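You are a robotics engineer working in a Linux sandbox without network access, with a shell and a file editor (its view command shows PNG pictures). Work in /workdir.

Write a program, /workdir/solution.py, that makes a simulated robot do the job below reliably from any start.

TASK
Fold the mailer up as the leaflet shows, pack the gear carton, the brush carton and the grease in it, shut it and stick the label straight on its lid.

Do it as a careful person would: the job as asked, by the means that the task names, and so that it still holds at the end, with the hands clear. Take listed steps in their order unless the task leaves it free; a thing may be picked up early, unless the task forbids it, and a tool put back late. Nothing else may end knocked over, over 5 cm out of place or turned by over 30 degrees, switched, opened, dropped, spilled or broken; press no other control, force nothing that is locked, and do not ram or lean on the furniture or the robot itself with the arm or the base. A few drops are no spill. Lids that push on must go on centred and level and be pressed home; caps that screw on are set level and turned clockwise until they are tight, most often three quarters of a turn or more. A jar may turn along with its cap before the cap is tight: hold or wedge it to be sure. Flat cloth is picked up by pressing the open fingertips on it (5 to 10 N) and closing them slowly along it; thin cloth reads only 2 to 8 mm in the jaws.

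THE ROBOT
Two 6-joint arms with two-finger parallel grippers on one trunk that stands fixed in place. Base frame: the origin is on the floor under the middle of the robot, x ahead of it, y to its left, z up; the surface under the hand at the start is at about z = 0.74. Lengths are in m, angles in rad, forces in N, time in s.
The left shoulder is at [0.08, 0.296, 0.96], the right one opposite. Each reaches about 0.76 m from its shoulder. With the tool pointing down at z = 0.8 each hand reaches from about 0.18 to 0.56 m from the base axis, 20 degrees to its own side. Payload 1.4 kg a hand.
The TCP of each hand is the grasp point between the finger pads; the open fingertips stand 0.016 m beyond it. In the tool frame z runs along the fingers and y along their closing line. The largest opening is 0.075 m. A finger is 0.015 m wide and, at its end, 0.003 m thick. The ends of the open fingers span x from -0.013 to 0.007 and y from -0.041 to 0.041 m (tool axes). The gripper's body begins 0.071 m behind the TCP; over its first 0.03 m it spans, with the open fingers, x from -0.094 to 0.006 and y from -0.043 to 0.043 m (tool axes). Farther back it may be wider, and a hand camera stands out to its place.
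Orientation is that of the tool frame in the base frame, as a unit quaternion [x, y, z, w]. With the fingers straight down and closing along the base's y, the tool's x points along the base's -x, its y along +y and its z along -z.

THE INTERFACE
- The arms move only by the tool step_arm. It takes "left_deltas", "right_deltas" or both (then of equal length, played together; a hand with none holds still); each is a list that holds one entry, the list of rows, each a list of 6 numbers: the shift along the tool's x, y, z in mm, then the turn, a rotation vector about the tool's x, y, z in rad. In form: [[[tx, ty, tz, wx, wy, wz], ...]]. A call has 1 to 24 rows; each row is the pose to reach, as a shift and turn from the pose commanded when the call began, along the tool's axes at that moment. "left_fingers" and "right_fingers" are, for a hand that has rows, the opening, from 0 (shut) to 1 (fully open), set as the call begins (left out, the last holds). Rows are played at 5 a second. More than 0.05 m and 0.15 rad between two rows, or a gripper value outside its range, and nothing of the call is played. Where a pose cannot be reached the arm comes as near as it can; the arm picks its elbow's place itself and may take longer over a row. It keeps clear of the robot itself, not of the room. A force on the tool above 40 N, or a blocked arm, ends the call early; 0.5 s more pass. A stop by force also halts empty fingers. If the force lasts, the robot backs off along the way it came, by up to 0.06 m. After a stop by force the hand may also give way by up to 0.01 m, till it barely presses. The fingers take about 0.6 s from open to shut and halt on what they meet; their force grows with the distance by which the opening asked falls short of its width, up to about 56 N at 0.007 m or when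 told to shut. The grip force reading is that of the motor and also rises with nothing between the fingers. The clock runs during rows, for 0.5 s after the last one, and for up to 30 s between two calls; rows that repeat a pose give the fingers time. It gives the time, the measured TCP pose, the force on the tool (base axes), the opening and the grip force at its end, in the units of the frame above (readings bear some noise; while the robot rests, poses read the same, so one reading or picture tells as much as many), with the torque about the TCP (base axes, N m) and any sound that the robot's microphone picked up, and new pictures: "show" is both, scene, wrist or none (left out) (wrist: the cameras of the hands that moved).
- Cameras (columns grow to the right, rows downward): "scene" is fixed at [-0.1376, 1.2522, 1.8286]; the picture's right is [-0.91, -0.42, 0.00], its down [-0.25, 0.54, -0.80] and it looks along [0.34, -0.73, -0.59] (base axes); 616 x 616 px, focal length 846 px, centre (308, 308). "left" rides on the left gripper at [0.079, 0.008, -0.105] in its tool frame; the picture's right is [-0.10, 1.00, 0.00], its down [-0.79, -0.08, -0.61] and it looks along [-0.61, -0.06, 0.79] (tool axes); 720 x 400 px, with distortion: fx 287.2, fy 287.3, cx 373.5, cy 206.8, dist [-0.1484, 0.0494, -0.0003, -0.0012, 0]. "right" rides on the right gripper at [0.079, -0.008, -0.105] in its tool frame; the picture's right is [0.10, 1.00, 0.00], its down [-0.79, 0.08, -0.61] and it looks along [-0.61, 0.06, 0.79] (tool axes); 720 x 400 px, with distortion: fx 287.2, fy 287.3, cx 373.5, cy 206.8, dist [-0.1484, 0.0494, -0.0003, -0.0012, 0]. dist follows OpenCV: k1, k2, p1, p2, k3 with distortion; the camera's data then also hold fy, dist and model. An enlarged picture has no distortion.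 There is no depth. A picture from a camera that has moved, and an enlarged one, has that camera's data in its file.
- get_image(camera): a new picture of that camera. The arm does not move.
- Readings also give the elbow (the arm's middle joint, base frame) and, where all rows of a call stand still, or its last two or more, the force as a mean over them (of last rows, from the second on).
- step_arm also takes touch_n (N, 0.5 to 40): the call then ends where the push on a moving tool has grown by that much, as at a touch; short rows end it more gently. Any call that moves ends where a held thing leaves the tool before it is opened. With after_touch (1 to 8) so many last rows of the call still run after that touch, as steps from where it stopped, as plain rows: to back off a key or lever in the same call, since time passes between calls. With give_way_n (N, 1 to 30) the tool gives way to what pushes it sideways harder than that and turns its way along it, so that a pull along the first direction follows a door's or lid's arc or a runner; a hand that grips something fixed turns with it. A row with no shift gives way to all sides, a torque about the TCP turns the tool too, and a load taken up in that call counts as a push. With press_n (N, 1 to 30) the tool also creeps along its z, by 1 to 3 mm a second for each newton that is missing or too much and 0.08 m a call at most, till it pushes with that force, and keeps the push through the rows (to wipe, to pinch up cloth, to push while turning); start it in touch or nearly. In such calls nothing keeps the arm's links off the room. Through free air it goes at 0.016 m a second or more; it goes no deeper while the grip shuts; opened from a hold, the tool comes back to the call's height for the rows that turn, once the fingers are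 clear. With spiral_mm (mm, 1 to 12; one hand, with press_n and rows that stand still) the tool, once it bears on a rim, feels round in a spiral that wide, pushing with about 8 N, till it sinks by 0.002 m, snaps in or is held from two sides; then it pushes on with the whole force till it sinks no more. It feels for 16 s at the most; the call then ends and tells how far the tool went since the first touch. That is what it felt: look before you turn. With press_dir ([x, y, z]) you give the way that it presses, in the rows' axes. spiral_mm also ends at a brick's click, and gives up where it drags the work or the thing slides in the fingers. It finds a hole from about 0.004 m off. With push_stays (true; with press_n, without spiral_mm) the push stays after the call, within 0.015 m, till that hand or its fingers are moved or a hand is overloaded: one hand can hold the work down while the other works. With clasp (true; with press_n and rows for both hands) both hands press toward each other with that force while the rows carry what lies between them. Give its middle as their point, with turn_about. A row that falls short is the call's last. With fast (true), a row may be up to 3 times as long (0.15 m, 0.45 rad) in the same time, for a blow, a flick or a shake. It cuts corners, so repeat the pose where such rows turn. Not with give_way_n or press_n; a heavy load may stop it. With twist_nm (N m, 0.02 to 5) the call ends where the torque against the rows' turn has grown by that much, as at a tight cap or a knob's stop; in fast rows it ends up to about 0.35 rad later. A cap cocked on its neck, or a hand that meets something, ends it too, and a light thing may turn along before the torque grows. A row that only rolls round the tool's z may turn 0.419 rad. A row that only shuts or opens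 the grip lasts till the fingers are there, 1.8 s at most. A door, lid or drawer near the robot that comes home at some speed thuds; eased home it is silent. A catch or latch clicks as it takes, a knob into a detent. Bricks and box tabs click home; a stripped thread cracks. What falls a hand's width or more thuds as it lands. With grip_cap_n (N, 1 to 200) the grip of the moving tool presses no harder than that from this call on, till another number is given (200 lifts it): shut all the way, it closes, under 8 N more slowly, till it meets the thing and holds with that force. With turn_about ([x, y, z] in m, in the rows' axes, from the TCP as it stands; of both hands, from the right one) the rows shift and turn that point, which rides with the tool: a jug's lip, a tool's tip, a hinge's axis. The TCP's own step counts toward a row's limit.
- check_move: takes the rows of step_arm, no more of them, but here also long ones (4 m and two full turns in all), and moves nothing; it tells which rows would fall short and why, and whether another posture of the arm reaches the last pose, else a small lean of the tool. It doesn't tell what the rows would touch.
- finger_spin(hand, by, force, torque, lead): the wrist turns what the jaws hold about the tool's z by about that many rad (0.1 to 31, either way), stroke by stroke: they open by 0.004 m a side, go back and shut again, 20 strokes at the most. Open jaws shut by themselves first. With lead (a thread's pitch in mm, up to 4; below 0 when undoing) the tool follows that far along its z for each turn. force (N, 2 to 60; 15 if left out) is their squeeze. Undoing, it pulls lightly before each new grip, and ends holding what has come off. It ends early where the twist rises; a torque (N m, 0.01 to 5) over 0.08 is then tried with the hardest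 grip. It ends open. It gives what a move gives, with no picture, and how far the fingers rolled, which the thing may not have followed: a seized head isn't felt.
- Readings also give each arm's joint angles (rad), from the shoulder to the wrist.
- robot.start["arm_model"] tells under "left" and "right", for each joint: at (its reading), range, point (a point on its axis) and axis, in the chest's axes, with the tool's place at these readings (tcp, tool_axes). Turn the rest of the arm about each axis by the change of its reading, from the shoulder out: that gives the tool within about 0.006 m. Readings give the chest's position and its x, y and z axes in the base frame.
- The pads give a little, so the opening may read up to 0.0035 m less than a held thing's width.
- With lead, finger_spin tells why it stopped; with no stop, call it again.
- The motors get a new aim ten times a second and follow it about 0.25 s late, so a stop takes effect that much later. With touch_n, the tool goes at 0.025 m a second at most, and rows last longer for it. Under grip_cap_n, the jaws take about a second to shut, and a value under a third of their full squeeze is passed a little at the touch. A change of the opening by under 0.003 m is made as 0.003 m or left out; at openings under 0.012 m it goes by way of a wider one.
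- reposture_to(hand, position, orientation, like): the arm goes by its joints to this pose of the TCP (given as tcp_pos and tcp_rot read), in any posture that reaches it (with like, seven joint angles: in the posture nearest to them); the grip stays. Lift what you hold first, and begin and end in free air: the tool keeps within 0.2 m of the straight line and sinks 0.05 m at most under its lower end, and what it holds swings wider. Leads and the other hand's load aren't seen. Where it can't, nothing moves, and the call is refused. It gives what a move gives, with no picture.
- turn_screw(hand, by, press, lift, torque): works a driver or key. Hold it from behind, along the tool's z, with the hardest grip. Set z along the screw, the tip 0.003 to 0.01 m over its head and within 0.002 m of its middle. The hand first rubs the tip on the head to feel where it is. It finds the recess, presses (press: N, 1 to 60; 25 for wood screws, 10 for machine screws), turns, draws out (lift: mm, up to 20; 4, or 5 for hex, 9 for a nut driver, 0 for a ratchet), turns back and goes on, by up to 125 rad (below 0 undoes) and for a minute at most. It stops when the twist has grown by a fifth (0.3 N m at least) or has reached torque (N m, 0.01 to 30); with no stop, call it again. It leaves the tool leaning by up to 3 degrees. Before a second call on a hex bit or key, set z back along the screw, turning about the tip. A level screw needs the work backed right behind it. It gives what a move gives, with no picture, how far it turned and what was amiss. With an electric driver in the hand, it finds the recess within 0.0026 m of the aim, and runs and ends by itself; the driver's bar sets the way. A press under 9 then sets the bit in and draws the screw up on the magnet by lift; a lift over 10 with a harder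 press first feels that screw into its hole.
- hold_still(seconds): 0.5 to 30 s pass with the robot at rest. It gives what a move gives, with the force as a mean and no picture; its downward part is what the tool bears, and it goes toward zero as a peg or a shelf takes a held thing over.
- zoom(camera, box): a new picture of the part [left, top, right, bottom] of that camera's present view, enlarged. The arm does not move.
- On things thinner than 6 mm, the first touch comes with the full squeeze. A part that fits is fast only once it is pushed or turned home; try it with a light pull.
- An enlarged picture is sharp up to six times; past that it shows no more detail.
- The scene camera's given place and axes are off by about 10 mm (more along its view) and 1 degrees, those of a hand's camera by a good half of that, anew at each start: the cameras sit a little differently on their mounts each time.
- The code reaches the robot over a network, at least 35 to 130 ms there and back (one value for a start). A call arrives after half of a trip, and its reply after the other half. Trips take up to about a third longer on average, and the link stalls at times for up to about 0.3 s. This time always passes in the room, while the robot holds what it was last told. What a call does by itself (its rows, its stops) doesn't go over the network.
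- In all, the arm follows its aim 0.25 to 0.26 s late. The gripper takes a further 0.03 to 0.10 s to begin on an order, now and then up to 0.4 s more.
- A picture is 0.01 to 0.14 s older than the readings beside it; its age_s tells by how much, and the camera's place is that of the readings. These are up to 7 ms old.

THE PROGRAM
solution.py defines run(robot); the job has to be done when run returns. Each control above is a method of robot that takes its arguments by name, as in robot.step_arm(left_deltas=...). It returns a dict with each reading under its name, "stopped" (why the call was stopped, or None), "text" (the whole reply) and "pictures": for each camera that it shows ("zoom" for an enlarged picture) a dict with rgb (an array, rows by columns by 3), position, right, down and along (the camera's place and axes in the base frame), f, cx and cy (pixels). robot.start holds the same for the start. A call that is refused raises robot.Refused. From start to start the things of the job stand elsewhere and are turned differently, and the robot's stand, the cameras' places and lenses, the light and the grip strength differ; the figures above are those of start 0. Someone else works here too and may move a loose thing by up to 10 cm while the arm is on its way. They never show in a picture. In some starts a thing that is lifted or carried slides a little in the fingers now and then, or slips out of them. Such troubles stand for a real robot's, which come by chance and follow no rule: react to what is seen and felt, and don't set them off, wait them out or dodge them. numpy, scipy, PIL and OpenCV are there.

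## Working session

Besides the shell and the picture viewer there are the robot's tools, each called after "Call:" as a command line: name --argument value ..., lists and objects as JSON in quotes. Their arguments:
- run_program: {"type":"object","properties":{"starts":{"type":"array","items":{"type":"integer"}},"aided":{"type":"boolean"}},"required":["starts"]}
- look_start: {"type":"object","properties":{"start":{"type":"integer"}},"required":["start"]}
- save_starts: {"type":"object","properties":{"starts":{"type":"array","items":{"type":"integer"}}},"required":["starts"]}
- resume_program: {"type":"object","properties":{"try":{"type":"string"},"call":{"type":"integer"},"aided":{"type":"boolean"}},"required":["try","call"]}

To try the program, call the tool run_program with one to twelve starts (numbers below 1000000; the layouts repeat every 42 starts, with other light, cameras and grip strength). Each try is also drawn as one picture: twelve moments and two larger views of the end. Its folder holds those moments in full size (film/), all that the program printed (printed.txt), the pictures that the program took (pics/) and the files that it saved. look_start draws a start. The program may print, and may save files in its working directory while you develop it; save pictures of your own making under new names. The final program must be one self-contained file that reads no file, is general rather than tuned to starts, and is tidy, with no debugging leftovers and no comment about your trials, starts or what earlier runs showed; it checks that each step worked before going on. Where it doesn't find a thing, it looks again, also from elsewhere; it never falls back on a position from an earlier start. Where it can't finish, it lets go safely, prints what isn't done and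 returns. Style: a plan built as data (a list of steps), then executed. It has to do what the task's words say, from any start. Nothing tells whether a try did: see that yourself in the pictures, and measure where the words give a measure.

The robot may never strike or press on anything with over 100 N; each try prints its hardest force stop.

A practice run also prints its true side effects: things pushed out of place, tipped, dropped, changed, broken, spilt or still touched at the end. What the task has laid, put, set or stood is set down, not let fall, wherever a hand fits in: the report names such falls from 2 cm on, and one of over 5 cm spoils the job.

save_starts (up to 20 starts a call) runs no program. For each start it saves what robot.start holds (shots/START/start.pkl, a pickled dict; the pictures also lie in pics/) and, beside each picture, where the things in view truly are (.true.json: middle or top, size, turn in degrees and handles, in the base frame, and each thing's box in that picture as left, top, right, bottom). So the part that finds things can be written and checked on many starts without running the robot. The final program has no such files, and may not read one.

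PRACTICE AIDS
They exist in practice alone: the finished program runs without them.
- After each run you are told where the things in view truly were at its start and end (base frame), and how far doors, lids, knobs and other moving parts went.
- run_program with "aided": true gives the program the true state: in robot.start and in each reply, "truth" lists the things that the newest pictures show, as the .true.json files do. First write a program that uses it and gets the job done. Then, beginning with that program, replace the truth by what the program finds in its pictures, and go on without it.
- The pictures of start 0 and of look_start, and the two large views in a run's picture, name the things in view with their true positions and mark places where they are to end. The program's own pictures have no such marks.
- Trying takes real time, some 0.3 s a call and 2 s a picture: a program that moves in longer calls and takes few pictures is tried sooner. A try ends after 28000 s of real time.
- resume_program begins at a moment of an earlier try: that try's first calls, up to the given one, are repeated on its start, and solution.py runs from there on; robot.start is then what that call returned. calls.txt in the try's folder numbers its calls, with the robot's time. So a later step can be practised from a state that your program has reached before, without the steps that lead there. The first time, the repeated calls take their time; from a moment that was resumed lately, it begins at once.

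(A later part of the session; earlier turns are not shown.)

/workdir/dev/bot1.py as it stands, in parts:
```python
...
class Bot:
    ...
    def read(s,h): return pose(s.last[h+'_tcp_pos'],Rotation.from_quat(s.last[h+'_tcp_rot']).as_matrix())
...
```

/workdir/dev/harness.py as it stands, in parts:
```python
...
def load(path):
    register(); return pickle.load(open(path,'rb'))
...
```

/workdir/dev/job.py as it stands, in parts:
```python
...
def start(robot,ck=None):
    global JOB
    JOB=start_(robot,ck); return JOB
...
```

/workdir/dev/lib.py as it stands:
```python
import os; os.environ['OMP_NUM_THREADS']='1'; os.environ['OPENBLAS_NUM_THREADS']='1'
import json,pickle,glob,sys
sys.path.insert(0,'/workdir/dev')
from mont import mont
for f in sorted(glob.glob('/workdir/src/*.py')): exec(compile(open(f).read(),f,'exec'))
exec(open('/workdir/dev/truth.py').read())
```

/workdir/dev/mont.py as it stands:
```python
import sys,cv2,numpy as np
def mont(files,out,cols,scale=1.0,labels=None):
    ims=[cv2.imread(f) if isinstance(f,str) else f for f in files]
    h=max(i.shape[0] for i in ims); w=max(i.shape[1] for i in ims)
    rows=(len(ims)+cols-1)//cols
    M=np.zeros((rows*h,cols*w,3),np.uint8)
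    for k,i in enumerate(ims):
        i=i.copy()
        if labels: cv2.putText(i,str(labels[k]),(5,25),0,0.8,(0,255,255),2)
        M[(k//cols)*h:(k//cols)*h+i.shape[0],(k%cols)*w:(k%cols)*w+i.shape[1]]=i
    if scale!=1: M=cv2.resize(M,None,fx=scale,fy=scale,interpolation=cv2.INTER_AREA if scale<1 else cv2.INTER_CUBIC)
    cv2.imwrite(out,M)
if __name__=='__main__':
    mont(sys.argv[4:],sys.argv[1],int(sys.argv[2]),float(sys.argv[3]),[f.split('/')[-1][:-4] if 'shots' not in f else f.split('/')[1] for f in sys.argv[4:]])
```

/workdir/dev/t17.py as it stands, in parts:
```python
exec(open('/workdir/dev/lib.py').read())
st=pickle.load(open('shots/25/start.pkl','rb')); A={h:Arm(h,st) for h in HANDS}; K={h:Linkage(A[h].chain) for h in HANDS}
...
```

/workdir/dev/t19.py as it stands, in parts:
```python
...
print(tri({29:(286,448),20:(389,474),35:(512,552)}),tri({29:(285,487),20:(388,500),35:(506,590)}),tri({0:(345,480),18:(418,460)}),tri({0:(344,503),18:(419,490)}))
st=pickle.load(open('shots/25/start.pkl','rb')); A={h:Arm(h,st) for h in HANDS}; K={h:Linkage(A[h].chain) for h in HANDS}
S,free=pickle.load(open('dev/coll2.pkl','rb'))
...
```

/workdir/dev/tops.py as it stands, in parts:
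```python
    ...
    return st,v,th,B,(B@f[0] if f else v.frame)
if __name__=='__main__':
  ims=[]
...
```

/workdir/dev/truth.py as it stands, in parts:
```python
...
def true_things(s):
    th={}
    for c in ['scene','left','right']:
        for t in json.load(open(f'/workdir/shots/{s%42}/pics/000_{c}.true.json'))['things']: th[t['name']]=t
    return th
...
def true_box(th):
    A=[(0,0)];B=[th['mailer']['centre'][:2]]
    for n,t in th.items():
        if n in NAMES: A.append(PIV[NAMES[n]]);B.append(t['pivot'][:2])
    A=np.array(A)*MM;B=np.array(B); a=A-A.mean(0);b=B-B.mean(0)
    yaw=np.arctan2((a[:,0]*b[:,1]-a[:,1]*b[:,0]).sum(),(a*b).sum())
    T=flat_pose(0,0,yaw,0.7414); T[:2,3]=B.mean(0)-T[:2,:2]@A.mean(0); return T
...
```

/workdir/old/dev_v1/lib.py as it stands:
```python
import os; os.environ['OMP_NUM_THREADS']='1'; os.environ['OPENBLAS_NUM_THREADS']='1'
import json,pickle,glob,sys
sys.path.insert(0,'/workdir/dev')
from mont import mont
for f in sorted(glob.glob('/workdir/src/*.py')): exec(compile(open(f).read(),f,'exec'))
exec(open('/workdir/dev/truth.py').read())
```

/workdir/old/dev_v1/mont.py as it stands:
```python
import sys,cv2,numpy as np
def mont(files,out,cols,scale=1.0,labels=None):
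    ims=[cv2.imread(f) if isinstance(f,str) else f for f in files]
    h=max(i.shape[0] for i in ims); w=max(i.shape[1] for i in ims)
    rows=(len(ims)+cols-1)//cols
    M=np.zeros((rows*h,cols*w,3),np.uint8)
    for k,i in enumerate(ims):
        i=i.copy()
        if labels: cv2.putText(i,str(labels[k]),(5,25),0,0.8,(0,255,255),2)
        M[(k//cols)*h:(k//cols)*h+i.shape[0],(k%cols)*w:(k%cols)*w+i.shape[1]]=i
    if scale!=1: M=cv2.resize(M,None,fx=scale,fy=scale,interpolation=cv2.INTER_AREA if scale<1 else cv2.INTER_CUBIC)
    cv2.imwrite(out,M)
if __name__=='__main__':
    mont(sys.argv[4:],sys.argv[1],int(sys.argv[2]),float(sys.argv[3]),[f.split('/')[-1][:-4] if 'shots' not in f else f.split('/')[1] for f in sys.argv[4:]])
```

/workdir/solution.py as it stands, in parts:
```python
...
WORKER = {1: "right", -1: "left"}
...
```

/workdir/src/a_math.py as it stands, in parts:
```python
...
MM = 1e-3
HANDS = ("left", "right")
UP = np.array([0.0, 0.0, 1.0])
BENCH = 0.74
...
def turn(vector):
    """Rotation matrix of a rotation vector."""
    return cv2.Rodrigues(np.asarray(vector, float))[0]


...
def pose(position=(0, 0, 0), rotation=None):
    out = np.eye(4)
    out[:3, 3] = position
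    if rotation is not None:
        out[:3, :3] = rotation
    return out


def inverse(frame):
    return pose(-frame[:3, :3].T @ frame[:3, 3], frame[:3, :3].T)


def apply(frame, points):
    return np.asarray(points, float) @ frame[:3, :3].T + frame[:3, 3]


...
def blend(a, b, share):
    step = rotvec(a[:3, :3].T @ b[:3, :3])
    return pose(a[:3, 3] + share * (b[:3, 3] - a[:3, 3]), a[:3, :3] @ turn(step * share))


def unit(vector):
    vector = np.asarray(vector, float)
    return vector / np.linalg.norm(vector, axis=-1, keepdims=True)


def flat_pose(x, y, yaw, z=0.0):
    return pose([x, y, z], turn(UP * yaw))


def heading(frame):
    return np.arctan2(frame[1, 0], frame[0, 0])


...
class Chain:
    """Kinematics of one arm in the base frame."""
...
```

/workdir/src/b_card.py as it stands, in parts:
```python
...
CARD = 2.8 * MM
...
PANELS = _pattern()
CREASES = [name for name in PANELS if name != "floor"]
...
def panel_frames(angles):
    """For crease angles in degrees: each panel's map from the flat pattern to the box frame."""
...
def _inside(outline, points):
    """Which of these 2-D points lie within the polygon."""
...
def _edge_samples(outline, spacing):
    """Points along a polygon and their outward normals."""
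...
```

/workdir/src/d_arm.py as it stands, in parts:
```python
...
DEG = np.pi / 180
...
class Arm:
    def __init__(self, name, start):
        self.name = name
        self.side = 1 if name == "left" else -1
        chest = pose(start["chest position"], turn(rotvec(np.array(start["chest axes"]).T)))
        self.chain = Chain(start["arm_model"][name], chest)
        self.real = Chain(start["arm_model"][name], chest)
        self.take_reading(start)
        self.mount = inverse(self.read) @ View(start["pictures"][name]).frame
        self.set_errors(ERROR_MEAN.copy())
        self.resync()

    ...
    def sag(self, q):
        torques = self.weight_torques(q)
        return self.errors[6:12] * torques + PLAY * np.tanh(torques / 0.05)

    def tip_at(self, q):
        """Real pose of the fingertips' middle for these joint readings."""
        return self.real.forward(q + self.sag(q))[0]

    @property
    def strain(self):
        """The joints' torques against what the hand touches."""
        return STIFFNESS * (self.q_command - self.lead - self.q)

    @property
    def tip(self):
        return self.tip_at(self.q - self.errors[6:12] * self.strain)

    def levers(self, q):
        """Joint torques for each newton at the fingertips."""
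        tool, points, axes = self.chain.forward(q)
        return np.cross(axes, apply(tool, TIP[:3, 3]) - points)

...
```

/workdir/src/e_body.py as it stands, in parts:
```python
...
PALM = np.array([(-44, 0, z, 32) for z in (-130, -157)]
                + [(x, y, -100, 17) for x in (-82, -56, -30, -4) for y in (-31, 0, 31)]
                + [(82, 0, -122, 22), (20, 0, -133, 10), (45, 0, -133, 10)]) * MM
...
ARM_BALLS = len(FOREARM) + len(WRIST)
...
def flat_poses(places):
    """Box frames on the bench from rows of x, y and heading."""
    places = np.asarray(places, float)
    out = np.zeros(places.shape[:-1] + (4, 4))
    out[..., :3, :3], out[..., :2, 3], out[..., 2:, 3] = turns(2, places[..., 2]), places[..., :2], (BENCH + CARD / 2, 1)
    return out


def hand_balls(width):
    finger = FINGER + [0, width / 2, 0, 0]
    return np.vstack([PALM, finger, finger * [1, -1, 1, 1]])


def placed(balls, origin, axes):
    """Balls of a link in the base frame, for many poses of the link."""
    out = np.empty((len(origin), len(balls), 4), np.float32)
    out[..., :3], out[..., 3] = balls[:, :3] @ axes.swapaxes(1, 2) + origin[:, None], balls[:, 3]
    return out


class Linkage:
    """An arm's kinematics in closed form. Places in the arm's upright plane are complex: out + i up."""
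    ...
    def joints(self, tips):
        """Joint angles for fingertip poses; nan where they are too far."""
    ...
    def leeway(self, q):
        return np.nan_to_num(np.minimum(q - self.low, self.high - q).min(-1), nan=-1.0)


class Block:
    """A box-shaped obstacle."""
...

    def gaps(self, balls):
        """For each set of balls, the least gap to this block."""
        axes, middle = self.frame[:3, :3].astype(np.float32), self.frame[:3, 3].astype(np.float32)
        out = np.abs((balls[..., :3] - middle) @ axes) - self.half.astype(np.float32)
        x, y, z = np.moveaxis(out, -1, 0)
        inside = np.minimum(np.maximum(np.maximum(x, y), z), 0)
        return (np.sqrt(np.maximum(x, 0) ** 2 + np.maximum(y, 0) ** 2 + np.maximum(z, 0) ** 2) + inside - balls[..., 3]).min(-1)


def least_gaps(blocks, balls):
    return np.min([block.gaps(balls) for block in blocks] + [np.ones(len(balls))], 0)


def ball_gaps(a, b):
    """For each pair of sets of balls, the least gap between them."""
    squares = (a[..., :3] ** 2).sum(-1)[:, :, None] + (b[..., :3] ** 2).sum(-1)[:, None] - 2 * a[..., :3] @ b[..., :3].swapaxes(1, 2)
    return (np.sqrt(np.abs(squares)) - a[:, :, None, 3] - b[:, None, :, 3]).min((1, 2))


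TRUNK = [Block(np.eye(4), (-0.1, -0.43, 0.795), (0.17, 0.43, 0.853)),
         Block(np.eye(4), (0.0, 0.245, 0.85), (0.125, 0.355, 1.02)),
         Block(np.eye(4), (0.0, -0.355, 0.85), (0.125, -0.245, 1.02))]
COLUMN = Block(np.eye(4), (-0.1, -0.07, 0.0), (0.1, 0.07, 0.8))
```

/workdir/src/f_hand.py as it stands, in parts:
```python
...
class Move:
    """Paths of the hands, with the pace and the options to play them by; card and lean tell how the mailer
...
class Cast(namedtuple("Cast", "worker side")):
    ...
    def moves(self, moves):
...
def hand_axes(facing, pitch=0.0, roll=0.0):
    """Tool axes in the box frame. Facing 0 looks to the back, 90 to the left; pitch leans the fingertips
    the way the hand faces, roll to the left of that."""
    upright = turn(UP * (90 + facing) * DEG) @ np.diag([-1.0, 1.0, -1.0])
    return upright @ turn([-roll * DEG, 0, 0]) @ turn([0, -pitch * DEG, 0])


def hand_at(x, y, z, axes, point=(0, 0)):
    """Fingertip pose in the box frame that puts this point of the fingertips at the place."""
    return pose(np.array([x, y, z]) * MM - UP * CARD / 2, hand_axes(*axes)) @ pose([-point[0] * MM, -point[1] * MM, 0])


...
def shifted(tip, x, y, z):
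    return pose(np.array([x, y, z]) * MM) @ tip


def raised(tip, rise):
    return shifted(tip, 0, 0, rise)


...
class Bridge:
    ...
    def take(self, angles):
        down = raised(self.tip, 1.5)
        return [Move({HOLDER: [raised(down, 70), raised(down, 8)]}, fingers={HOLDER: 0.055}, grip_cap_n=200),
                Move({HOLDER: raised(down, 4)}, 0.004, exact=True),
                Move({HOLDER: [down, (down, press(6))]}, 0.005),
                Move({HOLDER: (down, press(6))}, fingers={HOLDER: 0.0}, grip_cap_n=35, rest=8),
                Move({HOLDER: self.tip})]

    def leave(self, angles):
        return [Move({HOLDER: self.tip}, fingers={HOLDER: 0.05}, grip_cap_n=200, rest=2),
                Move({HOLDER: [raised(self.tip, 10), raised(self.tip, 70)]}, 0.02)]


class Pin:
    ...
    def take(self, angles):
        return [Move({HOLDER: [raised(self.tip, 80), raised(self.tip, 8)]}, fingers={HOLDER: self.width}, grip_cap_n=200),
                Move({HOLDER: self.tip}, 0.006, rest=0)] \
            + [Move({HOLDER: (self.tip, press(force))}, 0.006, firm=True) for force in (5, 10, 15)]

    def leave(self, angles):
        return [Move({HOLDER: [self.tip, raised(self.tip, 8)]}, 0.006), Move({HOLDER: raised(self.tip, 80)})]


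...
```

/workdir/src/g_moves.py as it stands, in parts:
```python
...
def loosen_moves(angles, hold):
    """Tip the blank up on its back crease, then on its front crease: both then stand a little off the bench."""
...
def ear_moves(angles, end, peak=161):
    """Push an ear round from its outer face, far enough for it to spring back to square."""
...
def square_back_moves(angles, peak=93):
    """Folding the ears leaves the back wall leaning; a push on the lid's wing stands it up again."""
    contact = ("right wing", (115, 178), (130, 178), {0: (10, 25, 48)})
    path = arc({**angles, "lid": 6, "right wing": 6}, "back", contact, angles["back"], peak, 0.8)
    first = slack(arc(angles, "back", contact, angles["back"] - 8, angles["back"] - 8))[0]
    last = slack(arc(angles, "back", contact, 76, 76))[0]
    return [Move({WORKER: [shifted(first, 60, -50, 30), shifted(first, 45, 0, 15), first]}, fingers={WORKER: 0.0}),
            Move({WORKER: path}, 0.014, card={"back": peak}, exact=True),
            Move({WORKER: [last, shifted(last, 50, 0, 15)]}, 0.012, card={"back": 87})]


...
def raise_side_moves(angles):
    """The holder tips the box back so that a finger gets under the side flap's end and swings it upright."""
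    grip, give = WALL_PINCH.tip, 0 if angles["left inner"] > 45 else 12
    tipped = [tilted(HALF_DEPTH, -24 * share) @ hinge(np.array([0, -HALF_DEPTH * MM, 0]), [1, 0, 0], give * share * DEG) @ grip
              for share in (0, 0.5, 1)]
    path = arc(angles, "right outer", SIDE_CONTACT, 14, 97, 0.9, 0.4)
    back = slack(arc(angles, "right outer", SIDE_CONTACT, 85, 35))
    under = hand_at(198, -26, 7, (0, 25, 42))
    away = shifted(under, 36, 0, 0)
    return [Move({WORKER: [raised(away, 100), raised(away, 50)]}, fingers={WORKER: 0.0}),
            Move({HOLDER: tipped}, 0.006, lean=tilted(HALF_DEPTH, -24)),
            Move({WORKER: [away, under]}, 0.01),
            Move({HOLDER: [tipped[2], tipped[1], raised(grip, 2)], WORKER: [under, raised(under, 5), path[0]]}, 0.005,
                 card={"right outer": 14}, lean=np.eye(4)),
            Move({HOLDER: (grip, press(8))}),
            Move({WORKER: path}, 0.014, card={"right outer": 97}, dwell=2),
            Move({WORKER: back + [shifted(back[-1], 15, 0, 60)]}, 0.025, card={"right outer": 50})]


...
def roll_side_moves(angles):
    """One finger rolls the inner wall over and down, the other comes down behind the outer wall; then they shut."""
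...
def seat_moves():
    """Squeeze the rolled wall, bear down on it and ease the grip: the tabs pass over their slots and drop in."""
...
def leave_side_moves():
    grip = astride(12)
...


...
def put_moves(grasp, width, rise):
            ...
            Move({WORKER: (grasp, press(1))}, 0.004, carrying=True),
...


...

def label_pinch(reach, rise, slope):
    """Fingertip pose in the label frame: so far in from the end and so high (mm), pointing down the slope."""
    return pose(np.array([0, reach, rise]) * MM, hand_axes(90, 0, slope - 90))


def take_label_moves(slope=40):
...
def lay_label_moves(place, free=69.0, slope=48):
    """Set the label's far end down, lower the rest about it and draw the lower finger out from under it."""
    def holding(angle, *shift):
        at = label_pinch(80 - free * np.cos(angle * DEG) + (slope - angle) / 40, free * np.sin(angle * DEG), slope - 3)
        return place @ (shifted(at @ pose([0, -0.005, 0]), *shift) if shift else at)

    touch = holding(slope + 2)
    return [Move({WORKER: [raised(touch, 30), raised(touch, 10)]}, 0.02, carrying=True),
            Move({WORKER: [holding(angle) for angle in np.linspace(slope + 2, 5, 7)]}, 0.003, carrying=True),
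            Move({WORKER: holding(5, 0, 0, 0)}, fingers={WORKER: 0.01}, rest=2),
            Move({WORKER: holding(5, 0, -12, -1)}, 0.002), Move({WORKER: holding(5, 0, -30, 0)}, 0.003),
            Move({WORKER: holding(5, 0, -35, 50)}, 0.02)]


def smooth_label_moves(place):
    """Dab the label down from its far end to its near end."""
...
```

```bash
cd /workdir; cat > src/h_rehearse.py <<'E'


# ---------------------------------------------------------------- rehearsing moves
# A margin is the least clearance (m) that moves keep from everything, joints' ends included; below 0 they can't be made.

AMPLE = 0.022
FLOOR_CORNERS = np.array([(x, y, 0) for x in (-80, 80) for y in (-52, 52)]) * MM


def _card_points(spacing=6.0):
    points = {}
    for name, (*_, outline) in PANELS.items():
        low, high = np.min(outline, 0), np.max(outline, 0)
        grid = np.mgrid[low[0] + 3:high[0]:spacing, low[1] + 3:high[1]:spacing].reshape(2, -1).T
        flat = np.vstack([grid[_inside(outline, grid)], outline, _edge_samples(outline, 4.0)[0]])
        points[name] = np.c_[flat, np.zeros(len(flat))] * MM
    return points


CARD_POINTS = _card_points()


def card_blocks(angles, box=np.eye(4)):
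    return [Block(box @ frame, CARD_POINTS[name].min(0) - UP * CARD / 2, CARD_POINTS[name].max(0) + UP * CARD / 2)
            for name, frame in panel_frames(angles).items()]


def penalty(margin):
    return np.where(margin > 0, (1 - np.minimum(margin, AMPLE) / AMPLE) ** 2, np.inf)


class Thing:
    """Something on the bench, with its frame in the middle of its underside."""

    def __init__(self, frame, size):
        self.frame, self.size = frame, np.array(size)

    @property
    def block(self):
        return Block(self.frame, self.size * [-0.5, -0.5, 0], self.size * [0.5, 0.5, 1])

    @property
    def outline(self):
        corners = np.array([(-1, -1), (1, -1), (1, 1), (-1, 1)]) * self.size[:2] / 2
        points = np.vstack([corners, _edge_samples(corners, 0.015)[0]])
        return apply(self.frame, np.c_[points, np.zeros(len(points))])


class Room:
    """The arms and what stands round them."""

    def __init__(self, arms):
        self.arms = arms
        self.edge, self.leaflet, self.feeder, self.items = 0.0, None, None, {}

    @property
    def blocks(self):
        blocks = TRUNK + ([self.feeder.block] if self.feeder else [])
        if self.leaflet:
            depth, length, height = self.leaflet.size
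            foot = self.leaflet.frame @ pose([-depth / 2, 0, 0], turn([0, 20 * DEG, 0]))
            blocks = blocks + [Block(foot, (0, -length / 2, 0), (depth, length / 2, height))]
        return blocks

    def gaps(self, balls):
        """How clear of the room an arm stands; the fingers may come down to the bench."""
        above = (balls[:, :ARM_BALLS + len(PALM), 2] - balls[:, :ARM_BALLS + len(PALM), 3]).min(1) - BENCH + 0.008
        return np.minimum(least_gaps(self.blocks, balls[:, 2:]), above)

    def postures(self, name, tips):
        """Joints for fingertip poses, with their margin to the joints' ends."""
        arm = self.arms[name]
        q = arm.linkage.joints(tips)
        return q, 0.15 * (arm.linkage.leeway(q - arm.errors[:6]) - 0.07)


class Rehearsal:
    """Moves laid out as snapshots, to be tried with the box at many places at once."""
    CELL, HALF = 0.003, 130

    def __init__(self, moves, angles=None, support=FLOOR_CORNERS):
        self.shots, self.support, self.fields = [], [support], {}
        tips, widths, lean = {}, {}, np.eye(4)
        for move in moves:
            count = max(len(path) for path in move.paths.values())
            widths, before, leant = {**widths, **move.fingers}, angles, lean
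            angles, lean = angles and {**angles, **move.card}, lean if move.lean is None else move.lean
            for k in range(count):
                share = (k + 1) / count
                tips = {**tips, **{name: path[min(k, len(path) - 1)][0] for name, path in move.paths.items()}}
                if self.differs(tips, 0.008 if k == count - 1 else 0.025):
                    shape = angles and {name: before[name] + share * (angles[name] - before[name]) for name in angles}
                    self.shots.append((tips, widths, shape, blend(leant, lean, share)))
            self.support += [tip[:3, 3] for path in move.paths.values() for tip, push in path if tip[2, 3] < 0.01 and push[2] < -4]
        self.support, self.angles = np.vstack(self.support), angles

    def differs(self, tips, least):
        last = self.shots[-1][0] if self.shots else {}
        return any(name not in last or np.abs(tip - last[name]).max(0) @ [0.04, 0.04, 0.04, 1] > least for name, tip in tips.items())

    def margins(self, room, boxes):
        """The margins with the box frame at each of these poses, loose things aside."""
        margin = ((boxes[:, 0, :3] @ self.support.T).min(1) + boxes[:, 0, 3] - room.edge + 0.012) if self.angles else np.ones(len(boxes))
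        for thing in (room.feeder, room.leaflet):
            if thing and self.angles:
                margin = np.minimum(margin, 2 * self.footprint_gaps(thing, boxes))
        order = sorted(range(len(self.shots)), key=lambda k: k % 4)
        for stage in (self.reach_margins, self.bulk_margins):
            for k in order:
                alive = np.flatnonzero(margin > 0)
                if len(alive):
                    margin[alive] = np.minimum(margin[alive], stage(room, boxes[alive], *self.shots[k]))
        return margin

    @staticmethod
    def reach_margins(room, boxes, tips, *_):
        return np.min([room.postures(name, boxes @ tip)[1] for name, tip in tips.items()], 0)

    @staticmethod
    def bulk_margins(room, boxes, tips, widths, shape, lean):
        blocks = [block for block in card_blocks(shape, lean) if block.top > 0.03] if shape else []
        gaps, arms = [], []
        for name, tip in tips.items():
            linkage = room.arms[name].linkage
            balls = linkage.balls(linkage.joints(boxes @ tip), hand_balls(widths.get(name, 0.0)))
            wrist = balls[:, 4:ARM_BALLS].copy()
            wrist[..., :3] = (wrist[..., :3] - boxes[:, None, :3, 3]) @ boxes[:, :3, :3]
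            gaps += [room.gaps(balls), least_gaps(blocks, wrist)]
            arms.append(balls[:, 3:])
        if len(arms) == 2:
            gaps += [ball_gaps(a[:, :ARM_BALLS - 3], b) for a, b in (arms, arms[::-1])]
        return np.min(gaps, 0)

    def footprint_gaps(self, thing, boxes):
        """Gaps between a thing on the bench and all that the card and the hands sweep at its height."""
        height = min(thing.size[2], 0.08) + 0.008
        key = round(height, 2)
        if key not in self.fields:
            free = np.ones((2 * self.HALF,) * 2, np.uint8)
            for tips, widths, shape, lean in self.shots:
                for name, frame in (panel_frames(shape) if shape else {}).items():
                    points = apply(lean @ frame, CARD_POINTS[name])
                    free[self.cells(points[points[:, 2] < height])] = 0
                for name, tip in tips.items():
                    balls = placed(hand_balls(widths.get(name, 0.0)), tip[None, :3, 3], tip[None, :3, :3])[0]
                    for ball in balls[balls[:, 2] - balls[:, 3] < height]:
                        row, column = self.cells(ball)
                        cv2.circle(free, (int(column), int(row)), int(ball[3] / self.CELL + 1.5), 0, -1)
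            free = cv2.morphologyEx(free, cv2.MORPH_OPEN, np.ones((3, 3), np.uint8))
            self.fields[key] = (cv2.distanceTransform(free, cv2.DIST_L2, 5) - 0.5) * self.CELL
        points = (thing.outline - boxes[:, None, :3, 3]) @ boxes[:, :3, :3]
        return self.fields[key][self.cells(points)].min(1)

    def cells(self, points):
        index = np.clip(np.round(points[..., :2] / self.CELL).astype(int) + self.HALF, 0, 2 * self.HALF - 1)
        return index[..., 1], index[..., 0]
E
python3 - <<'E'
p='/workdir/src/e_body.py'; s=open(p).read()
s=s.replace('''    def gaps(self, balls):
        """For each set of balls''','''    @property
    def top(self):
        return self.frame[2, 3] + np.abs(self.frame[2, :3]) @ self.half

    def gaps(self, balls):
        """For each set of balls''')
s=s.replace('COLUMN = Block(np.eye(4), (-0.1, -0.07, 0.0), (0.1, 0.07, 0.8))\n','')
open(p,'w').write(s)
p='/workdir/src/d_arm.py'; s=open(p).read()
s=s.replace('''        self.real = Chain(start["arm_model"][name], chest)
''','''        self.real = Chain(start["arm_model"][name], chest)
        self.linkage = Linkage(self.chain)
''')
open(p,'w').write(s)
E
cat > dev/t20.py <<'E'
exec(open('/workdir/dev/lib.py').read()); import time
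st=pickle.load(open('shots/25/start.pkl','rb')); room=Room({h:Arm(h,st) for h in HANDS})
xs=np.arange(0.26,0.57,0.02); ys=np.arange(-0.2,0.23,0.03); ws=np.arange(-180,180,7.5)
G=np.stack(np.meshgrid(xs,ys,(ws-90)*DEG,indexing='ij'),-1); boxes=flat_poses(G.reshape(-1,3))
Z={n:0.0 for n in CREASES}; A1={**Z,'front':30,'back':27}; A2={**A1,'front':86}; A3={**A2,'back':86}
A4={**A3,**{f'{s} {e} ear':90 for s in HANDS for e in('front','back')},'back':80}
RL=lambda s:{s+' outer':90,s+' top':82,s+' inner':98}
A5={**A4,'back':90,'front':90,**RL('left')}; A6={**A5,**RL('right')}; A7={**A6,'left wing':87,'right wing':87,'tuck':37}
def held(hold,fn,a,leave=False):
    t=hold.take(a) if hold else []; m=fn(a); end=dict(a)
    for x in t+m: end.update(x.card)
    return t+m+(hold.leave(end) if hold else []),a
place=LID_TOP@pose([0.02,-0.04,0])
ST={'loosenA':held(BRIDGES[0],lambda a:loosen_moves(a,BRIDGES[0]),Z),'loosenB':held(BRIDGES[1],lambda a:loosen_moves(a,BRIDGES[1]),Z),
'bridgeA':held(BRIDGES[0],lambda a:[],Z),'bridgeB':held(BRIDGES[1],lambda a:[],Z),'wall':held(WALL_PINCH,lambda a:[],A3),
'front':held(FLOOR_PIN,front_moves,A1),'back':held(FLAP_PIN,back_moves,A2),
'fear':held(WALL_PINCH,lambda a:ear_moves(a,'front'),A3),'bear':held(WALL_PINCH,lambda a:ear_moves(a,'back'),A3),
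'raise':held(WALL_PINCH,raise_side_moves,A4),'square':held(WALL_PINCH,square_back_moves,{**A4,'right outer':50}),
'roll':held(WALL_PINCH,lambda a:roll_side_moves(a)+seat_moves()+leave_side_moves(),{**A5,'right outer':50}),
'pack':held(None,lambda a:sum([put_moves(hand_at(x,-4,9,(90,20,0)),0.056,80) for x in(-47,0,44)],[]),A6),
'wing':held(TUCK_PINCH,wing_moves,A6),'bend':held(TUCK_PINCH,bend_tuck_moves,A6),'lower':held(None,lower_lid_moves,A7),
'curl':held(BACKSTOP,curl_tuck_moves,{**A7,'lid':41}),'tuckin':held(BACKSTOP,tuck_in_moves,{**A7,'lid':41,'tuck':61}),
'press':held(None,press_lid_moves,{**A7,'lid':67,'tuck':104}),'lay':held(None,lambda a:lay_label_moves(place),{**A7,'lid':91,'tuck':88}),
'smooth':held(None,lambda a:smooth_label_moves(place),{**A7,'lid':91,'tuck':88})}
def margin_map(mv,a,c,rm=room): return Rehearsal(c.moves(mv),c.angles(a)).margins(rm,boxes).reshape(G.shape[:3])
def show(n,m,c,lim=0.008):
    ok=m>lim
    if not ok.any(): return print(n,c,'none',round(m.max()*1e3)) if m.max()>0 else None
    segs=[]
    for k in np.flatnonzero(ok.any((0,1))):
        if round(ws[k])%15==0 or ok.any((0,1)).sum()<3: i,j=np.nonzero(ok[:,:,k]); segs.append(f"{ws[k]:.0f}:{xs[i.min()]*100:.0f}-{xs[i.max()]*100:.0f}/{ys[j.min()]*100:.0f}..{ys[j.max()]*100:.0f}")
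    print(n,c.worker[0],c.side,ok.sum(),' '.join(segs))
if __name__=='__main__':
  t=time.time()
  for n,(mv,a) in ST.items():
    if len(sys.argv)>1 and n not in sys.argv: continue
    for c in CASTS:
        if c.worker=='right': show(n,margin_map(mv,a,c),c)
  print(time.time()-t)
E
python3 dev/t20.py | cut -c1-330
```

```text
loosenA r 1 554 30:34-36/-8..13 45:32-42/-5..22 60:28-48/-2..22 75:28-54/7..22 90:26-50/13..22 105:28-42/19..22
loosenA r -1 509 -150:36-36/-2..13 -135:32-42/-5..22 -120:28-50/1..22 -105:28-54/7..22 -90:26-50/16..22 -75:28-38/22..22
loosenB r 1 462 30:44-44/-17..-5 45:44-54/-20..13 60:44-56/-8..22 75:44-56/1..22 90:42-56/13..22 105:44-46/22..22
loosenB r -1 439 -150:44-46/-20..1 -135:44-56/-17..16 -120:44-56/-8..22 -105:44-56/4..22 -90:42-56/16..22
bridgeA r 1 4616 -180:26-56/13..22 -75:34-34/-11..-8 -60:32-44/-14..10 -45:32-50/-14..19 -30:30-54/-17..22 -15:26-56/-17..22 0:26-56/-17..22 15:26-56/-17..22 30:26-56/-17..22 45:26-56/-17..22 60:26-56/-17..22 75:26-56/-17..22 90:26-56/-17..22 105:26-56/-17..22 120:26-56/-17..22 135:26-56/-14..22 150:26-56/-8..22 165:26-56/1..22
bridgeA r -1 4616 -180:26-56/-17..22 -165:26-56/-17..22 -150:26-56/-17..22 -135:26-56/-17..22 -120:26-56/-17..22 -105:26-56/-17..22 -90:26-56/-17..22 -75:26-56/-17..22 -60:26-56/-17..22 -45:26-56/-14..22 -30:26-56/-8..22 -15:26-56/1..22 0:26-56/13..22 105:34-34/-11..-8 120:32-44/-14..10 135:32-50/-14..19 150:30-54/-17..22 165:26
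bridgeB r 1 3600 -60:26-28/-14..-8 -45:26-38/-20..4 -30:26-46/-20..10 -15:26-52/-20..16 0:26-56/-20..22 15:26-56/-20..22 30:32-56/-20..22 45:36-56/-20..22 60:40-56/-20..22 75:42-56/-20..22 90:42-56/-17..22 105:42-56/-14..22 120:40-56/-8..22 135:36-56/-2..22 150:32-56/7..22 165:44-54/19..22
bridgeB r -1 3600 -180:26-56/-20..22 -165:26-56/-20..22 -150:32-56/-20..22 -135:36-56/-20..22 -120:40-56/-20..22 -105:42-56/-20..22 -90:42-56/-17..22 -75:42-56/-14..22 -60:40-56/-8..22 -45:36-56/-2..22 -30:32-56/7..22 -15:44-54/19..22 120:26-28/-14..-8 135:26-38/-20..4 150:26-46/-20..10 165:26-52/-20..16
wall r 1 3419 -60:26-32/-20..-5 -45:26-42/-20..4 -30:26-50/-20..13 -15:28-56/-20..19 0:30-56/-20..22 15:32-56/-20..22 30:36-56/-20..22 45:38-56/-20..22 60:40-56/-17..22 75:40-56/-14..22 90:40-56/-11..22 105:38-56/-5..22 120:34-56/-2..22 135:30-56/1..22 150:26-52/10..22 165:34-46/19..22
wall r -1 3689 -180:26-50/-20..22 -165:26-54/-20..22 -150:26-56/-20..22 -135:30-56/-20..22 -120:34-56/-20..22 -105:38-56/-20..22 -90:40-56/-20..22 -75:40-56/-17..22 -60:40-56/-11..22 -45:38-56/-5..22 -30:36-56/4..22 -15:40-56/16..22 120:26-26/-2..1 135:26-34/-11..10 150:26-40/-17..16 165:26-44/-20..22
front r 1 712 -30:42-44/-5..13 -15:40-50/-14..22 0:40-54/-17..22 15:38-56/-17..22 30:36-52/-8..22 45:32-44/1..22 60:34-34/16..16
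front r -1 571 -180:26-34/-20..16 -165:28-28/-14..-5 135:32-42/-20..4 150:28-46/-20..13 165:26-40/-20..19
back r 1 806 -60:32-42/-8..22 -45:28-44/-20..22 -30:26-48/-20..22 -15:26-44/-20..22 0:32-36/-14..13
fear r 1 616 -30:40-50/-20..10 -15:34-56/-11..19 0:30-56/-5..22 15:32-44/7..22
fear r -1 901 -180:26-50/-20..22 -165:26-46/-14..22 -150:26-38/-5..22 -135:30-30/4..4 150:36-40/-5..13 165:28-44/-20..22
bear r 1 1066 -30:40-50/-20..10 -15:36-56/-20..19 0:34-56/-20..22 15:32-50/-20..22 30:36-42/-20..22
raise r 1 787 -15:44-48/-11..19 0:36-54/-20..22 15:32-56/-20..22 30:36-46/-11..22
square r 1 597 -45:38-42/-14..-2 -30:34-50/-5..10 -15:28-56/-20..19 0:30-50/-20..22 15:32-42/-17..16
square r -1 40 150:36-40/7..13 165:34-42/13..22
roll r 1 975 -30:46-50/-11..7 -15:42-56/-20..19 0:36-56/-20..22 15:32-56/-20..22 30:36-46/-14..22
pack r 1 1332 -165:32-54/-20..-11 -150:28-56/-20..-2 -135:32-56/-20..7 -120:34-56/-20..10 -105:36-56/-20..10 -90:38-56/-20..10 -75:36-56/-20..10 -60:36-54/-20..10 -45:32-48/-14..13 -30:30-42/-5..13 -15:26-30/7..16
pack r -1 1922 -180:26-56/-20..16 -165:26-52/-20..16 -150:26-50/-20..16 -135:28-44/-11..16 -120:30-36/1..13 90:46-56/-20..-17 105:36-56/-20..-5 120:34-56/-20..4 135:32-56/-20..13 150:28-56/-20..16 165:26-56/-20..16
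wing r 1 354 -15:28-34/-14..10 0:26-42/-11..16 15:26-40/-2..22 30:26-30/4..19
wing r -1 150 -180:26-36/-5..16 165:28-42/-14..7
bend r 1 1897 -30:26-28/-11..4 -15:26-36/-20..10 0:26-44/-20..16 15:26-52/-20..22 30:26-56/-20..22 45:26-56/-20..22 60:26-56/-14..22 75:32-56/-2..22 90:36-56/10..22 105:40-56/22..22
bend r -1 1911 -180:26-28/-20..-8 -165:26-40/-20..4 -150:26-50/-20..10 -135:26-56/-20..19 -120:26-56/-20..22 -105:26-56/-14..22 -90:26-56/-8..22 -75:26-56/1..22 -60:32-56/10..22 -45:38-52/19..22
lower r 1 2146 -105:38-56/-20..-11 -90:36-56/-20..-2 -75:38-56/-20..7 -60:40-56/-20..13 -45:40-56/-20..19 -30:38-56/-20..22 -15:36-56/-20..22 0:34-56/-20..22 15:32-52/-17..22 30:30-44/-8..22 45:26-34/-2..22
lower r -1 2540 -180:26-34/-2..22 30:38-56/-20..-11 45:40-56/-20..-2 60:40-56/-20..7 75:38-56/-20..16 90:36-56/-20..19 105:32-56/-20..22 120:28-56/-20..22 135:26-56/-20..22 150:26-50/-17..22 165:26-42/-8..22
curl r 1 1108 -30:32-32/4..4 -15:28-38/-17..13 0:26-46/-20..22 15:26-52/-20..22 30:26-52/-14..22 45:26-44/-5..22 60:30-34/16..22
curl r -1 206 -180:34-42/-20..10 -165:34-36/-17..4 165:32-48/-20..1
tuckin r 1 993 -15:36-38/-8..13 0:34-46/-11..22 15:32-52/-20..22 30:28-54/-14..22 45:26-54/-8..22 60:30-44/7..22
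tuckin r -1 316 -180:34-36/-8..13 135:30-38/-20..-8 150:32-48/-20..1 165:32-46/-20..7
press r 1 3406 -120:26-42/-20..-17 -105:30-52/-20..-11 -90:32-56/-20..-5 -75:34-56/-20..1 -60:36-56/-20..7 -45:38-56/-20..13 -30:36-56/-20..16 -15:34-56/-20..22 0:32-56/-20..22 15:28-56/-20..22 30:26-56/-20..22 45:26-56/-17..22 60:26-54/-11..22 75:26-46/-5..22 90:26-34/7..22
press r -1 3440 -180:26-32/-17..13 -165:26-26/-11..-2 -15:46-56/-20..-14 0:34-56/-20..-2 15:34-56/-20..10 30:36-56/-20..16 45:38-56/-20..19 60:36-56/-20..22 75:34-56/-20..22 90:32-56/-20..22 105:30-56/-20..22 120:26-56/-20..22 135:26-50/-20..22 150:26-44/-20..22 165:26-38/-20..19
lay r 1 1999 -75:26-30/-20..-20 -60:30-56/-20..-14 -45:32-56/-20..-5 -30:34-56/-20..4 -15:36-56/-20..13 0:36-56/-20..19 15:36-56/-20..22 30:36-56/-20..22 45:36-56/-11..22 60:34-56/-2..22 75:30-46/7..22 90:26-26/22..22
lay r -1 2624 0:42-56/-20..-11 15:38-56/-20..7 30:34-56/-20..22 45:32-56/-20..22 60:30-56/-20..22 75:26-56/-20..22 90:26-54/-20..22 105:26-48/-20..22 120:26-40/-20..22 135:26-30/-14..19
smooth r 1 3609 -90:44-54/-20..-20 -75:28-56/-20..-5 -60:26-56/-20..4 -45:26-56/-20..10 -30:26-56/-20..16 -15:26-54/-20..16 0:26-54/-20..16 15:26-54/-20..16 30:26-54/-20..16 45:26-52/-20..16 60:26-52/-20..13 75:26-52/-20..13 90:26-52/-20..13 105:26-52/-20..13 120:26-50/-20..13 135:26-44/-17..13 150:26-38/-8..13 165:26-28/4..10
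smooth r -1 3570 -90:40-50/-20..-20 -75:26-52/-20..-8 -60:26-52/-20..1 -45:26-52/-20..7 -30:26-52/-20..10 -15:26-54/-20..13 0:26-54/-20..13 15:26-54/-20..13 30:26-54/-20..13 45:26-56/-20..13 60:26-56/-20..13 75:26-56/-20..13 90:26-56/-20..16 105:26-56/-20..16 120:26-52/-20..16 135:28-48/-14..16 150:28-40/-5..16 165:28-30/10..13
17.518303394317627
```

```bash
cd /workdir; cat > dev/rooms.py <<'E'
exec(open('/workdir/dev/lib.py').read()); import time
LEAF=pickle.load(open('/workdir/dev/leaf.pkl','rb'))
SIZES={'gear carton':(0.056,0.04,0.02),'brush carton':(0.05,0.034,0.018),'grease':(0.042,0.042,0.02)}
def true_room(n):
    st=pickle.load(open(f'/workdir/shots/{n}/start.pkl','rb')); th=true_things(n); room=Room({h:Arm(h,st) for h in HANDS}); a,d,lo,hi,cnt,ea,ex=LEAF[n%42]
    if n%42==13: a,d=-2*DEG,0.655
    room.edge=ex if cnt>100 else 0.19 if d>0.63 else 0.14
    room.leaflet=Thing(flat_pose(0,0,a,BENCH)@pose([d+0.075,0.03,0]),(0.15,0.56,0.3))
    T=lambda t:flat_pose(*t['centre'][:2],t['yaw']*DEG,BENCH)
    room.feeder=Thing(T(th['label feeder']),(0.12,0.118,0.075)); room.items={k:Thing(T(th[k]),s) for k,s in SIZES.items()}
    l=th['label']; u=unit(np.array(th['label feeder']['centre'][:2])-l['centre'][:2]); c=np.array(l['centre'][:2])-0.04*u
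    label=flat_pose(*c,np.arctan2(u[1],u[0])-np.pi/2,0.8152)
    return room,true_box(th),label
E
cat > dev/t21.py <<'E'
exec(open('/workdir/dev/rooms.py').read())
S=(30,40,50,60,70,80)
R={(c,s):Rehearsal(c.moves(take_label_moves(s))) for c in CASTS if c.worker=='right' for s in S}
for n in range(42):
    room,B,L=true_room(n); f=room.feeder; room.feeder=None
    print(n,L[:2,3],round(heading(L)/DEG+90),'|',' | '.join(' '.join('%3.0f'%max(-9,R[c,s].margins(room,L[None])[0]*1e3) for s in S) for c in CASTS if c.worker=='right'))
E
python3 dev/t21.py
```

```text
Traceback (most recent call last):
  File "/workdir/dev/t21.py", line 5, in <module>
    room,B,L=true_room(n); f=room.feeder; room.feeder=None
             ~~~~~~~~~^^^
  File "<string>", line 10, in true_room
KeyError: 'label feeder'
```

```bash
cd /workdir; python3 - <<'E'
exec(open('/workdir/dev/lib.py').read())
for n in range(42):
    th=true_things(n); m=[k for k in('label feeder','label','gear carton','brush carton','grease') if k not in th]
    if m: print(n,m)
E
```

```text
0 ['label feeder']
1 ['label feeder']
2 ['label feeder']
3 ['label feeder']
4 ['label feeder']
5 ['label feeder']
6 ['label feeder']
8 ['label feeder']
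9 ['label feeder']
10 ['label feeder']
11 ['label feeder']
13 ['label feeder']
14 ['label feeder']
18 ['label feeder']
20 ['label feeder']
21 ['label feeder']
23 ['label feeder']
24 ['label feeder']
26 ['label feeder']
28 ['label feeder']
29 ['label feeder']
30 ['label feeder']
31 ['label feeder']
32 ['label feeder']
33 ['label feeder']
34 ['label feeder']
35 ['label feeder']
36 ['label feeder']
37 ['label feeder']
39 ['label feeder']
```

```bash
cd /workdir; python3 - <<'E'
p='dev/rooms.py'; s=open(p).read()
s=s[:s.index("    room.feeder=")]+'''    room.items={k:Thing(T(th[k]),s) for k,s in SIZES.items()}
    l=th['label']; label=T(l)@pose([0,-0.04,0.0752]); room.feeder=Thing(T(l)@pose([0,0.0425,0]),(0.12,0.118,0.075))
    if 'label feeder' in th: assert np.abs(room.feeder.frame[:2,3]-th['label feeder']['centre'][:2]).max()<0.003,n
    return room,true_box(th),label
'''
open(p,'w').write(s)
E
python3 dev/t21.py
```

```text
0 [ 0.43 -0.32] 29 |  -9  -9  -9  -9  -9  -9 |  64  77  93 113 101  69
1 [ 0.52 -0.39] 13 |  19  11   6   4   4   6 |  91 109 125 123  78  26
2 [ 0.23 -0.46] -11 |  -9  -9  -9  -9  -9  -9 |  -9  -4   7  12  18  24
3 [ 0.41 -0.41] 37 |  -9  -9  -9  -9  -9  -9 |  65  92 111  98  77  55
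4 [ 0.54 -0.32] 18 |  30  23  19  17  17  19 |  91 109 125 127  80  27
5 [ 0.32 -0.35] 15 |  -9  -9  -8  -2   4  10 |   4  15  30  47  67  83
6 [ 0.46 -0.33] -19 |  47  62  84 109 107  67 |  23  39  38  37  38  39
7 [ 0.27 -0.39] -23 |  -9  -9  -5  -1  28  50 |  -9  -9  -4  -9  17  29
8 [ 0.39 -0.32] -25 |  20  34  53  75  99  80 |  -9  -1  15  16  18  21
9 [ 0.55 -0.27] -31 |  91 109 125  99  52  -9 |  -7  -9  -9  -9  -9  -9
10 [ 0.57 -0.29] -18 |  91 109 123 117  65  -9 |  32  26  22  20  20  21
11 [ 0.57 -0.22] -23 |  91 109 125  93  34  -9 |   3  -7  -9  -9  -9  -9
12 [ 0.43 -0.29] -15 |  30  45  66  90 112  75 |   2  17  30  30  31  33
13 [ 0.42 -0.34] 30 |  -9  -9  -9  -9  -9  -9 |  70  82  97 115  99  68
14 [ 0.4  -0.35] 29 |  -9  -9  -9  -9  -9  -9 |  68  79  93 109  99  70
15 [ 0.24 -0.21] 0 |  -2  -9  -9   1  13  25 |  -9  -9  -9  -9   2  12
16 [ 0.39 -0.23] -19 |  48  61  77  95 105  75 |  -9  -9  -9  -9  -9  -9
17 [ 0.42 -0.27] 12 |  -1  15  38  60  60  60 |  13  28  50  76 102  79
18 [ 0.41 -0.25] 29 |  -6   9  19  19  20  23 |  28  42  62  84 109  77
19 [ 0.4  -0.34] 0 |  -9   4  28  55  64  64 |   0  16  38  64  92  83
20 [ 0.33 -0.37] 30 |  -9  -9  -9  -9  -9  -9 |   5  25  45  63  80  77
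21 [ 0.33 -0.4 ] -22 |  -9  -9   4  30  56  83 |  -9  -9  -2  27  54  74
22 [ 0.35 -0.29] -18 |  -1  13  31  53  76  84 |  -9  -9   1  23  26  29
23 [ 0.3 -0.4] -22 |  -9  -9  -9  15  41  67 |  -9  -9  -9   9  39  52
24 [ 0.43 -0.43] 2 |  18  18  15  14  15  17 |  52  67  87 111 105  67
25 [ 0.45 -0.27] -24 |  69  83 101 123  99  63 |   2  -7  -9  -9  -9  -5
26 [ 0.47 -0.38] 10 |  25  19  15  14  15  17 |  67  83 103 128  99  59
27 [ 0.34 -0.42] 24 |  -9  -9  -9  -9  -9  -9 |  15  35  55  75  94  73
28 [ 0.46 -0.25] -37 |  77 102 125 111  82  51 |  -9  -9  -9  -9  -9  -9
29 [ 0.22 -0.43] -31 |  -9  -9  -9  -9  -2   6 |  -9  -9  -2  -9  -7  -2
30 [ 0.5  -0.44] -17 |  63  73  75  75  75  51 |  64  76  78  79  79  51
31 [ 0.46 -0.37] 38 |  -9  -9  -9  -9  -9  -9 |  73  98 124 104  77  48
32 [ 0.34 -0.38] 2 |  -9  -9  -1  25  33  35 |  -4   5  27  49  72  85
33 [ 0.53 -0.27] -21 |  91 109 125 124  80  30 |  19  11   6   4   4   6
34 [ 0.53 -0.24] 4 |  78  82  84  85  86  39 |  66  67  67  67  67  42
35 [ 0.32 -0.31] -15 |  -9  -4   3  29  53  77 |  -9  -9  -1  12  38  53
36 [ 0.42 -0.13] -23 |  71  97 122 104  77  50 |  -9  -9  -9  -9  -9  -9
37 [ 0.49 -0.26] -9 |  66  83 105 115  99  55 |  43  40  37  37  37  38
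38 [ 0.31 -0.36] 18 |  -9  -9  -9  -9  -9  -9 |   4  23  36  52  69  82
39 [ 0.47 -0.22] -19 |  83  98 117 130  93  55 |   2  -7  -9  -9  -9  -8
40 [ 0.35 -0.27] -14 |   0  16  34  55  77  84 |  -9  -9   2  17  20  24
41 [ 0.41 -0.45] 40 |  -9  -9  -9  -9  -9  -9 |  63  89  96  82  66  49
```

```bash
cd /workdir; python3 - <<'E'
p='src/g_moves.py'; s=open(p).read()
s=s[:s.index("def label_pinch(")]+'''def label_pinch(reach, rise, slope, skew):
    """Fingertip pose in the label frame: so far in from the end and so high (mm), pointing down the slope."""
    return pose(np.array([0, reach, rise]) * MM, hand_axes(90, skew, slope - 90))


def take_label_moves(slope, skew):
    pinch = label_pinch(15, 2, slope, skew)
    away = shifted(pinch, 0, -30, 0)
    return [Move({WORKER: [raised(away, 30), away]}, fingers={WORKER: 0.024}, grip_cap_n=200),
            Move({WORKER: pinch}, 0.005),
            Move({WORKER: pinch}, fingers={WORKER: 0.0}, rest=5),
            Move({WORKER: shifted(pinch, 0, 0, 15)}, 0.003),
            Move({WORKER: shifted(pinch, 0, 10, 40)}, 0.004),
            Move({WORKER: shifted(pinch, 0, 10, 85)}, 0.005)]


def lay_label_moves(place, skew, free=69.0, slope=48):
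    """Set the label's far end down, lower the rest about it and draw the lower finger out from under it."""
    def holding(angle, *shift):
        at = label_pinch(80 - free * np.cos(angle * DEG) + (slope - angle) / 40, free * np.sin(angle * DEG), slope - 3, skew)
        return place @ (shifted(at @ pose([0, -0.005, 0]), *shift) if shift else at)
'''+s[s.index("\n    touch = holding(slope + 2)"):]
open(p,'w').write(s)
E
cat > dev/t21.py <<'E'
exec(open('/workdir/dev/rooms.py').read())
S=[(s,k) for s in(40,55) for k in(-20,0,20,40)]
R={(c,s):Rehearsal(c.moves(take_label_moves(*s))) for c in CASTS if c.worker=='right' for s in S}
for n in range(42):
    room,B,L=true_room(n); f=room.feeder; room.feeder=None
    M={k:r.margins(room,L[None])[0]*1e3 for k,r in R.items()}
    if max(v for (c,s),v in M.items() if s==(40,0))<20: print(n,L[:2,3],round(heading(L)/DEG+90),'|',' | '.join(' '.join('%3.0f'%max(-9,M[c,s]) for s in S) for c in CASTS if c.worker=='right'))
fb=Thing(inverse(L)@f.frame,f.size).block
for s in S:
    t=label_pinch(15,2,*s); b=placed(hand_balls(0.024),t[None,:3,3],t[None,:3,:3]); print(s,round(fb.gaps(b)[0]*1e3,1),end='; ')
E
python3 dev/t21.py
```

```text
2 [ 0.23 -0.46] -11 |  -9  -9  -9  -9  -9  -9  -9  -9 |  26  -4  -9  -9  27   9  -5  -9
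5 [ 0.32 -0.35] 15 |  -9  -9  -9  -9  -9  -5  -9  -9 |  37  15  -9  -9  55  38  -9  -2
7 [ 0.27 -0.39] -23 |  -5  -9  -9  -9  19  -8  -7  -9 |  -2  -9  -9  -9  -5  -7  -8  -9
15 [ 0.24 -0.21] 0 |  -9  -9  -9  -9  -9  -5  -1  -9 |  -9  -9  -9  -9  -9  -9  -9  -9
19 [ 0.4  -0.34] 0 |  23   4  13  -9  55  41  24  -9 |  53  16   2  18  82  51  40  29
21 [ 0.33 -0.4 ] -22 |  17  -9  -9  -9  45  17   6  -9 |   6  -9  -9  -9  33   6  16  -9
22 [ 0.35 -0.29] -18 |  56  13  -9  -9  86  42  13   7 |  -9  -9  -9  -9  10  14  -9  -9
23 [ 0.3 -0.4] -22 |  -0  -9  -9  -9  27   1  -9  -9 |  -5  -9  -9  -9   9  -9  -7  -9
29 [ 0.22 -0.43] -31 |  -9  -9  -9  -9  -1  -2  -9  -9 |  -9  -9  -9  -9  -1  -8  -1  -9
32 [ 0.34 -0.38] 2 |  -9  -9  -9  -9  11  12  -9  -9 |  48   5  -9  -9  63  37   9   8
35 [ 0.32 -0.31] -15 |  37  -4  -9  -9  57  18  -2  -2 |  -9  -9  -9  -9   1  -1  -9  -9
40 [ 0.35 -0.27] -14 |  54  16  -9  -9  85  44  14   5 |  -9  -9  -9  -9   8  14  -9  -9
(40, -20) 10.3; (40, 0) 10.5; (40, 20) 10.3; (40, 40) 9.7; (55, -20) 8.2; (55, 0) 8.4; (55, 20) 8.2; (55, 40) 7.6; 
```

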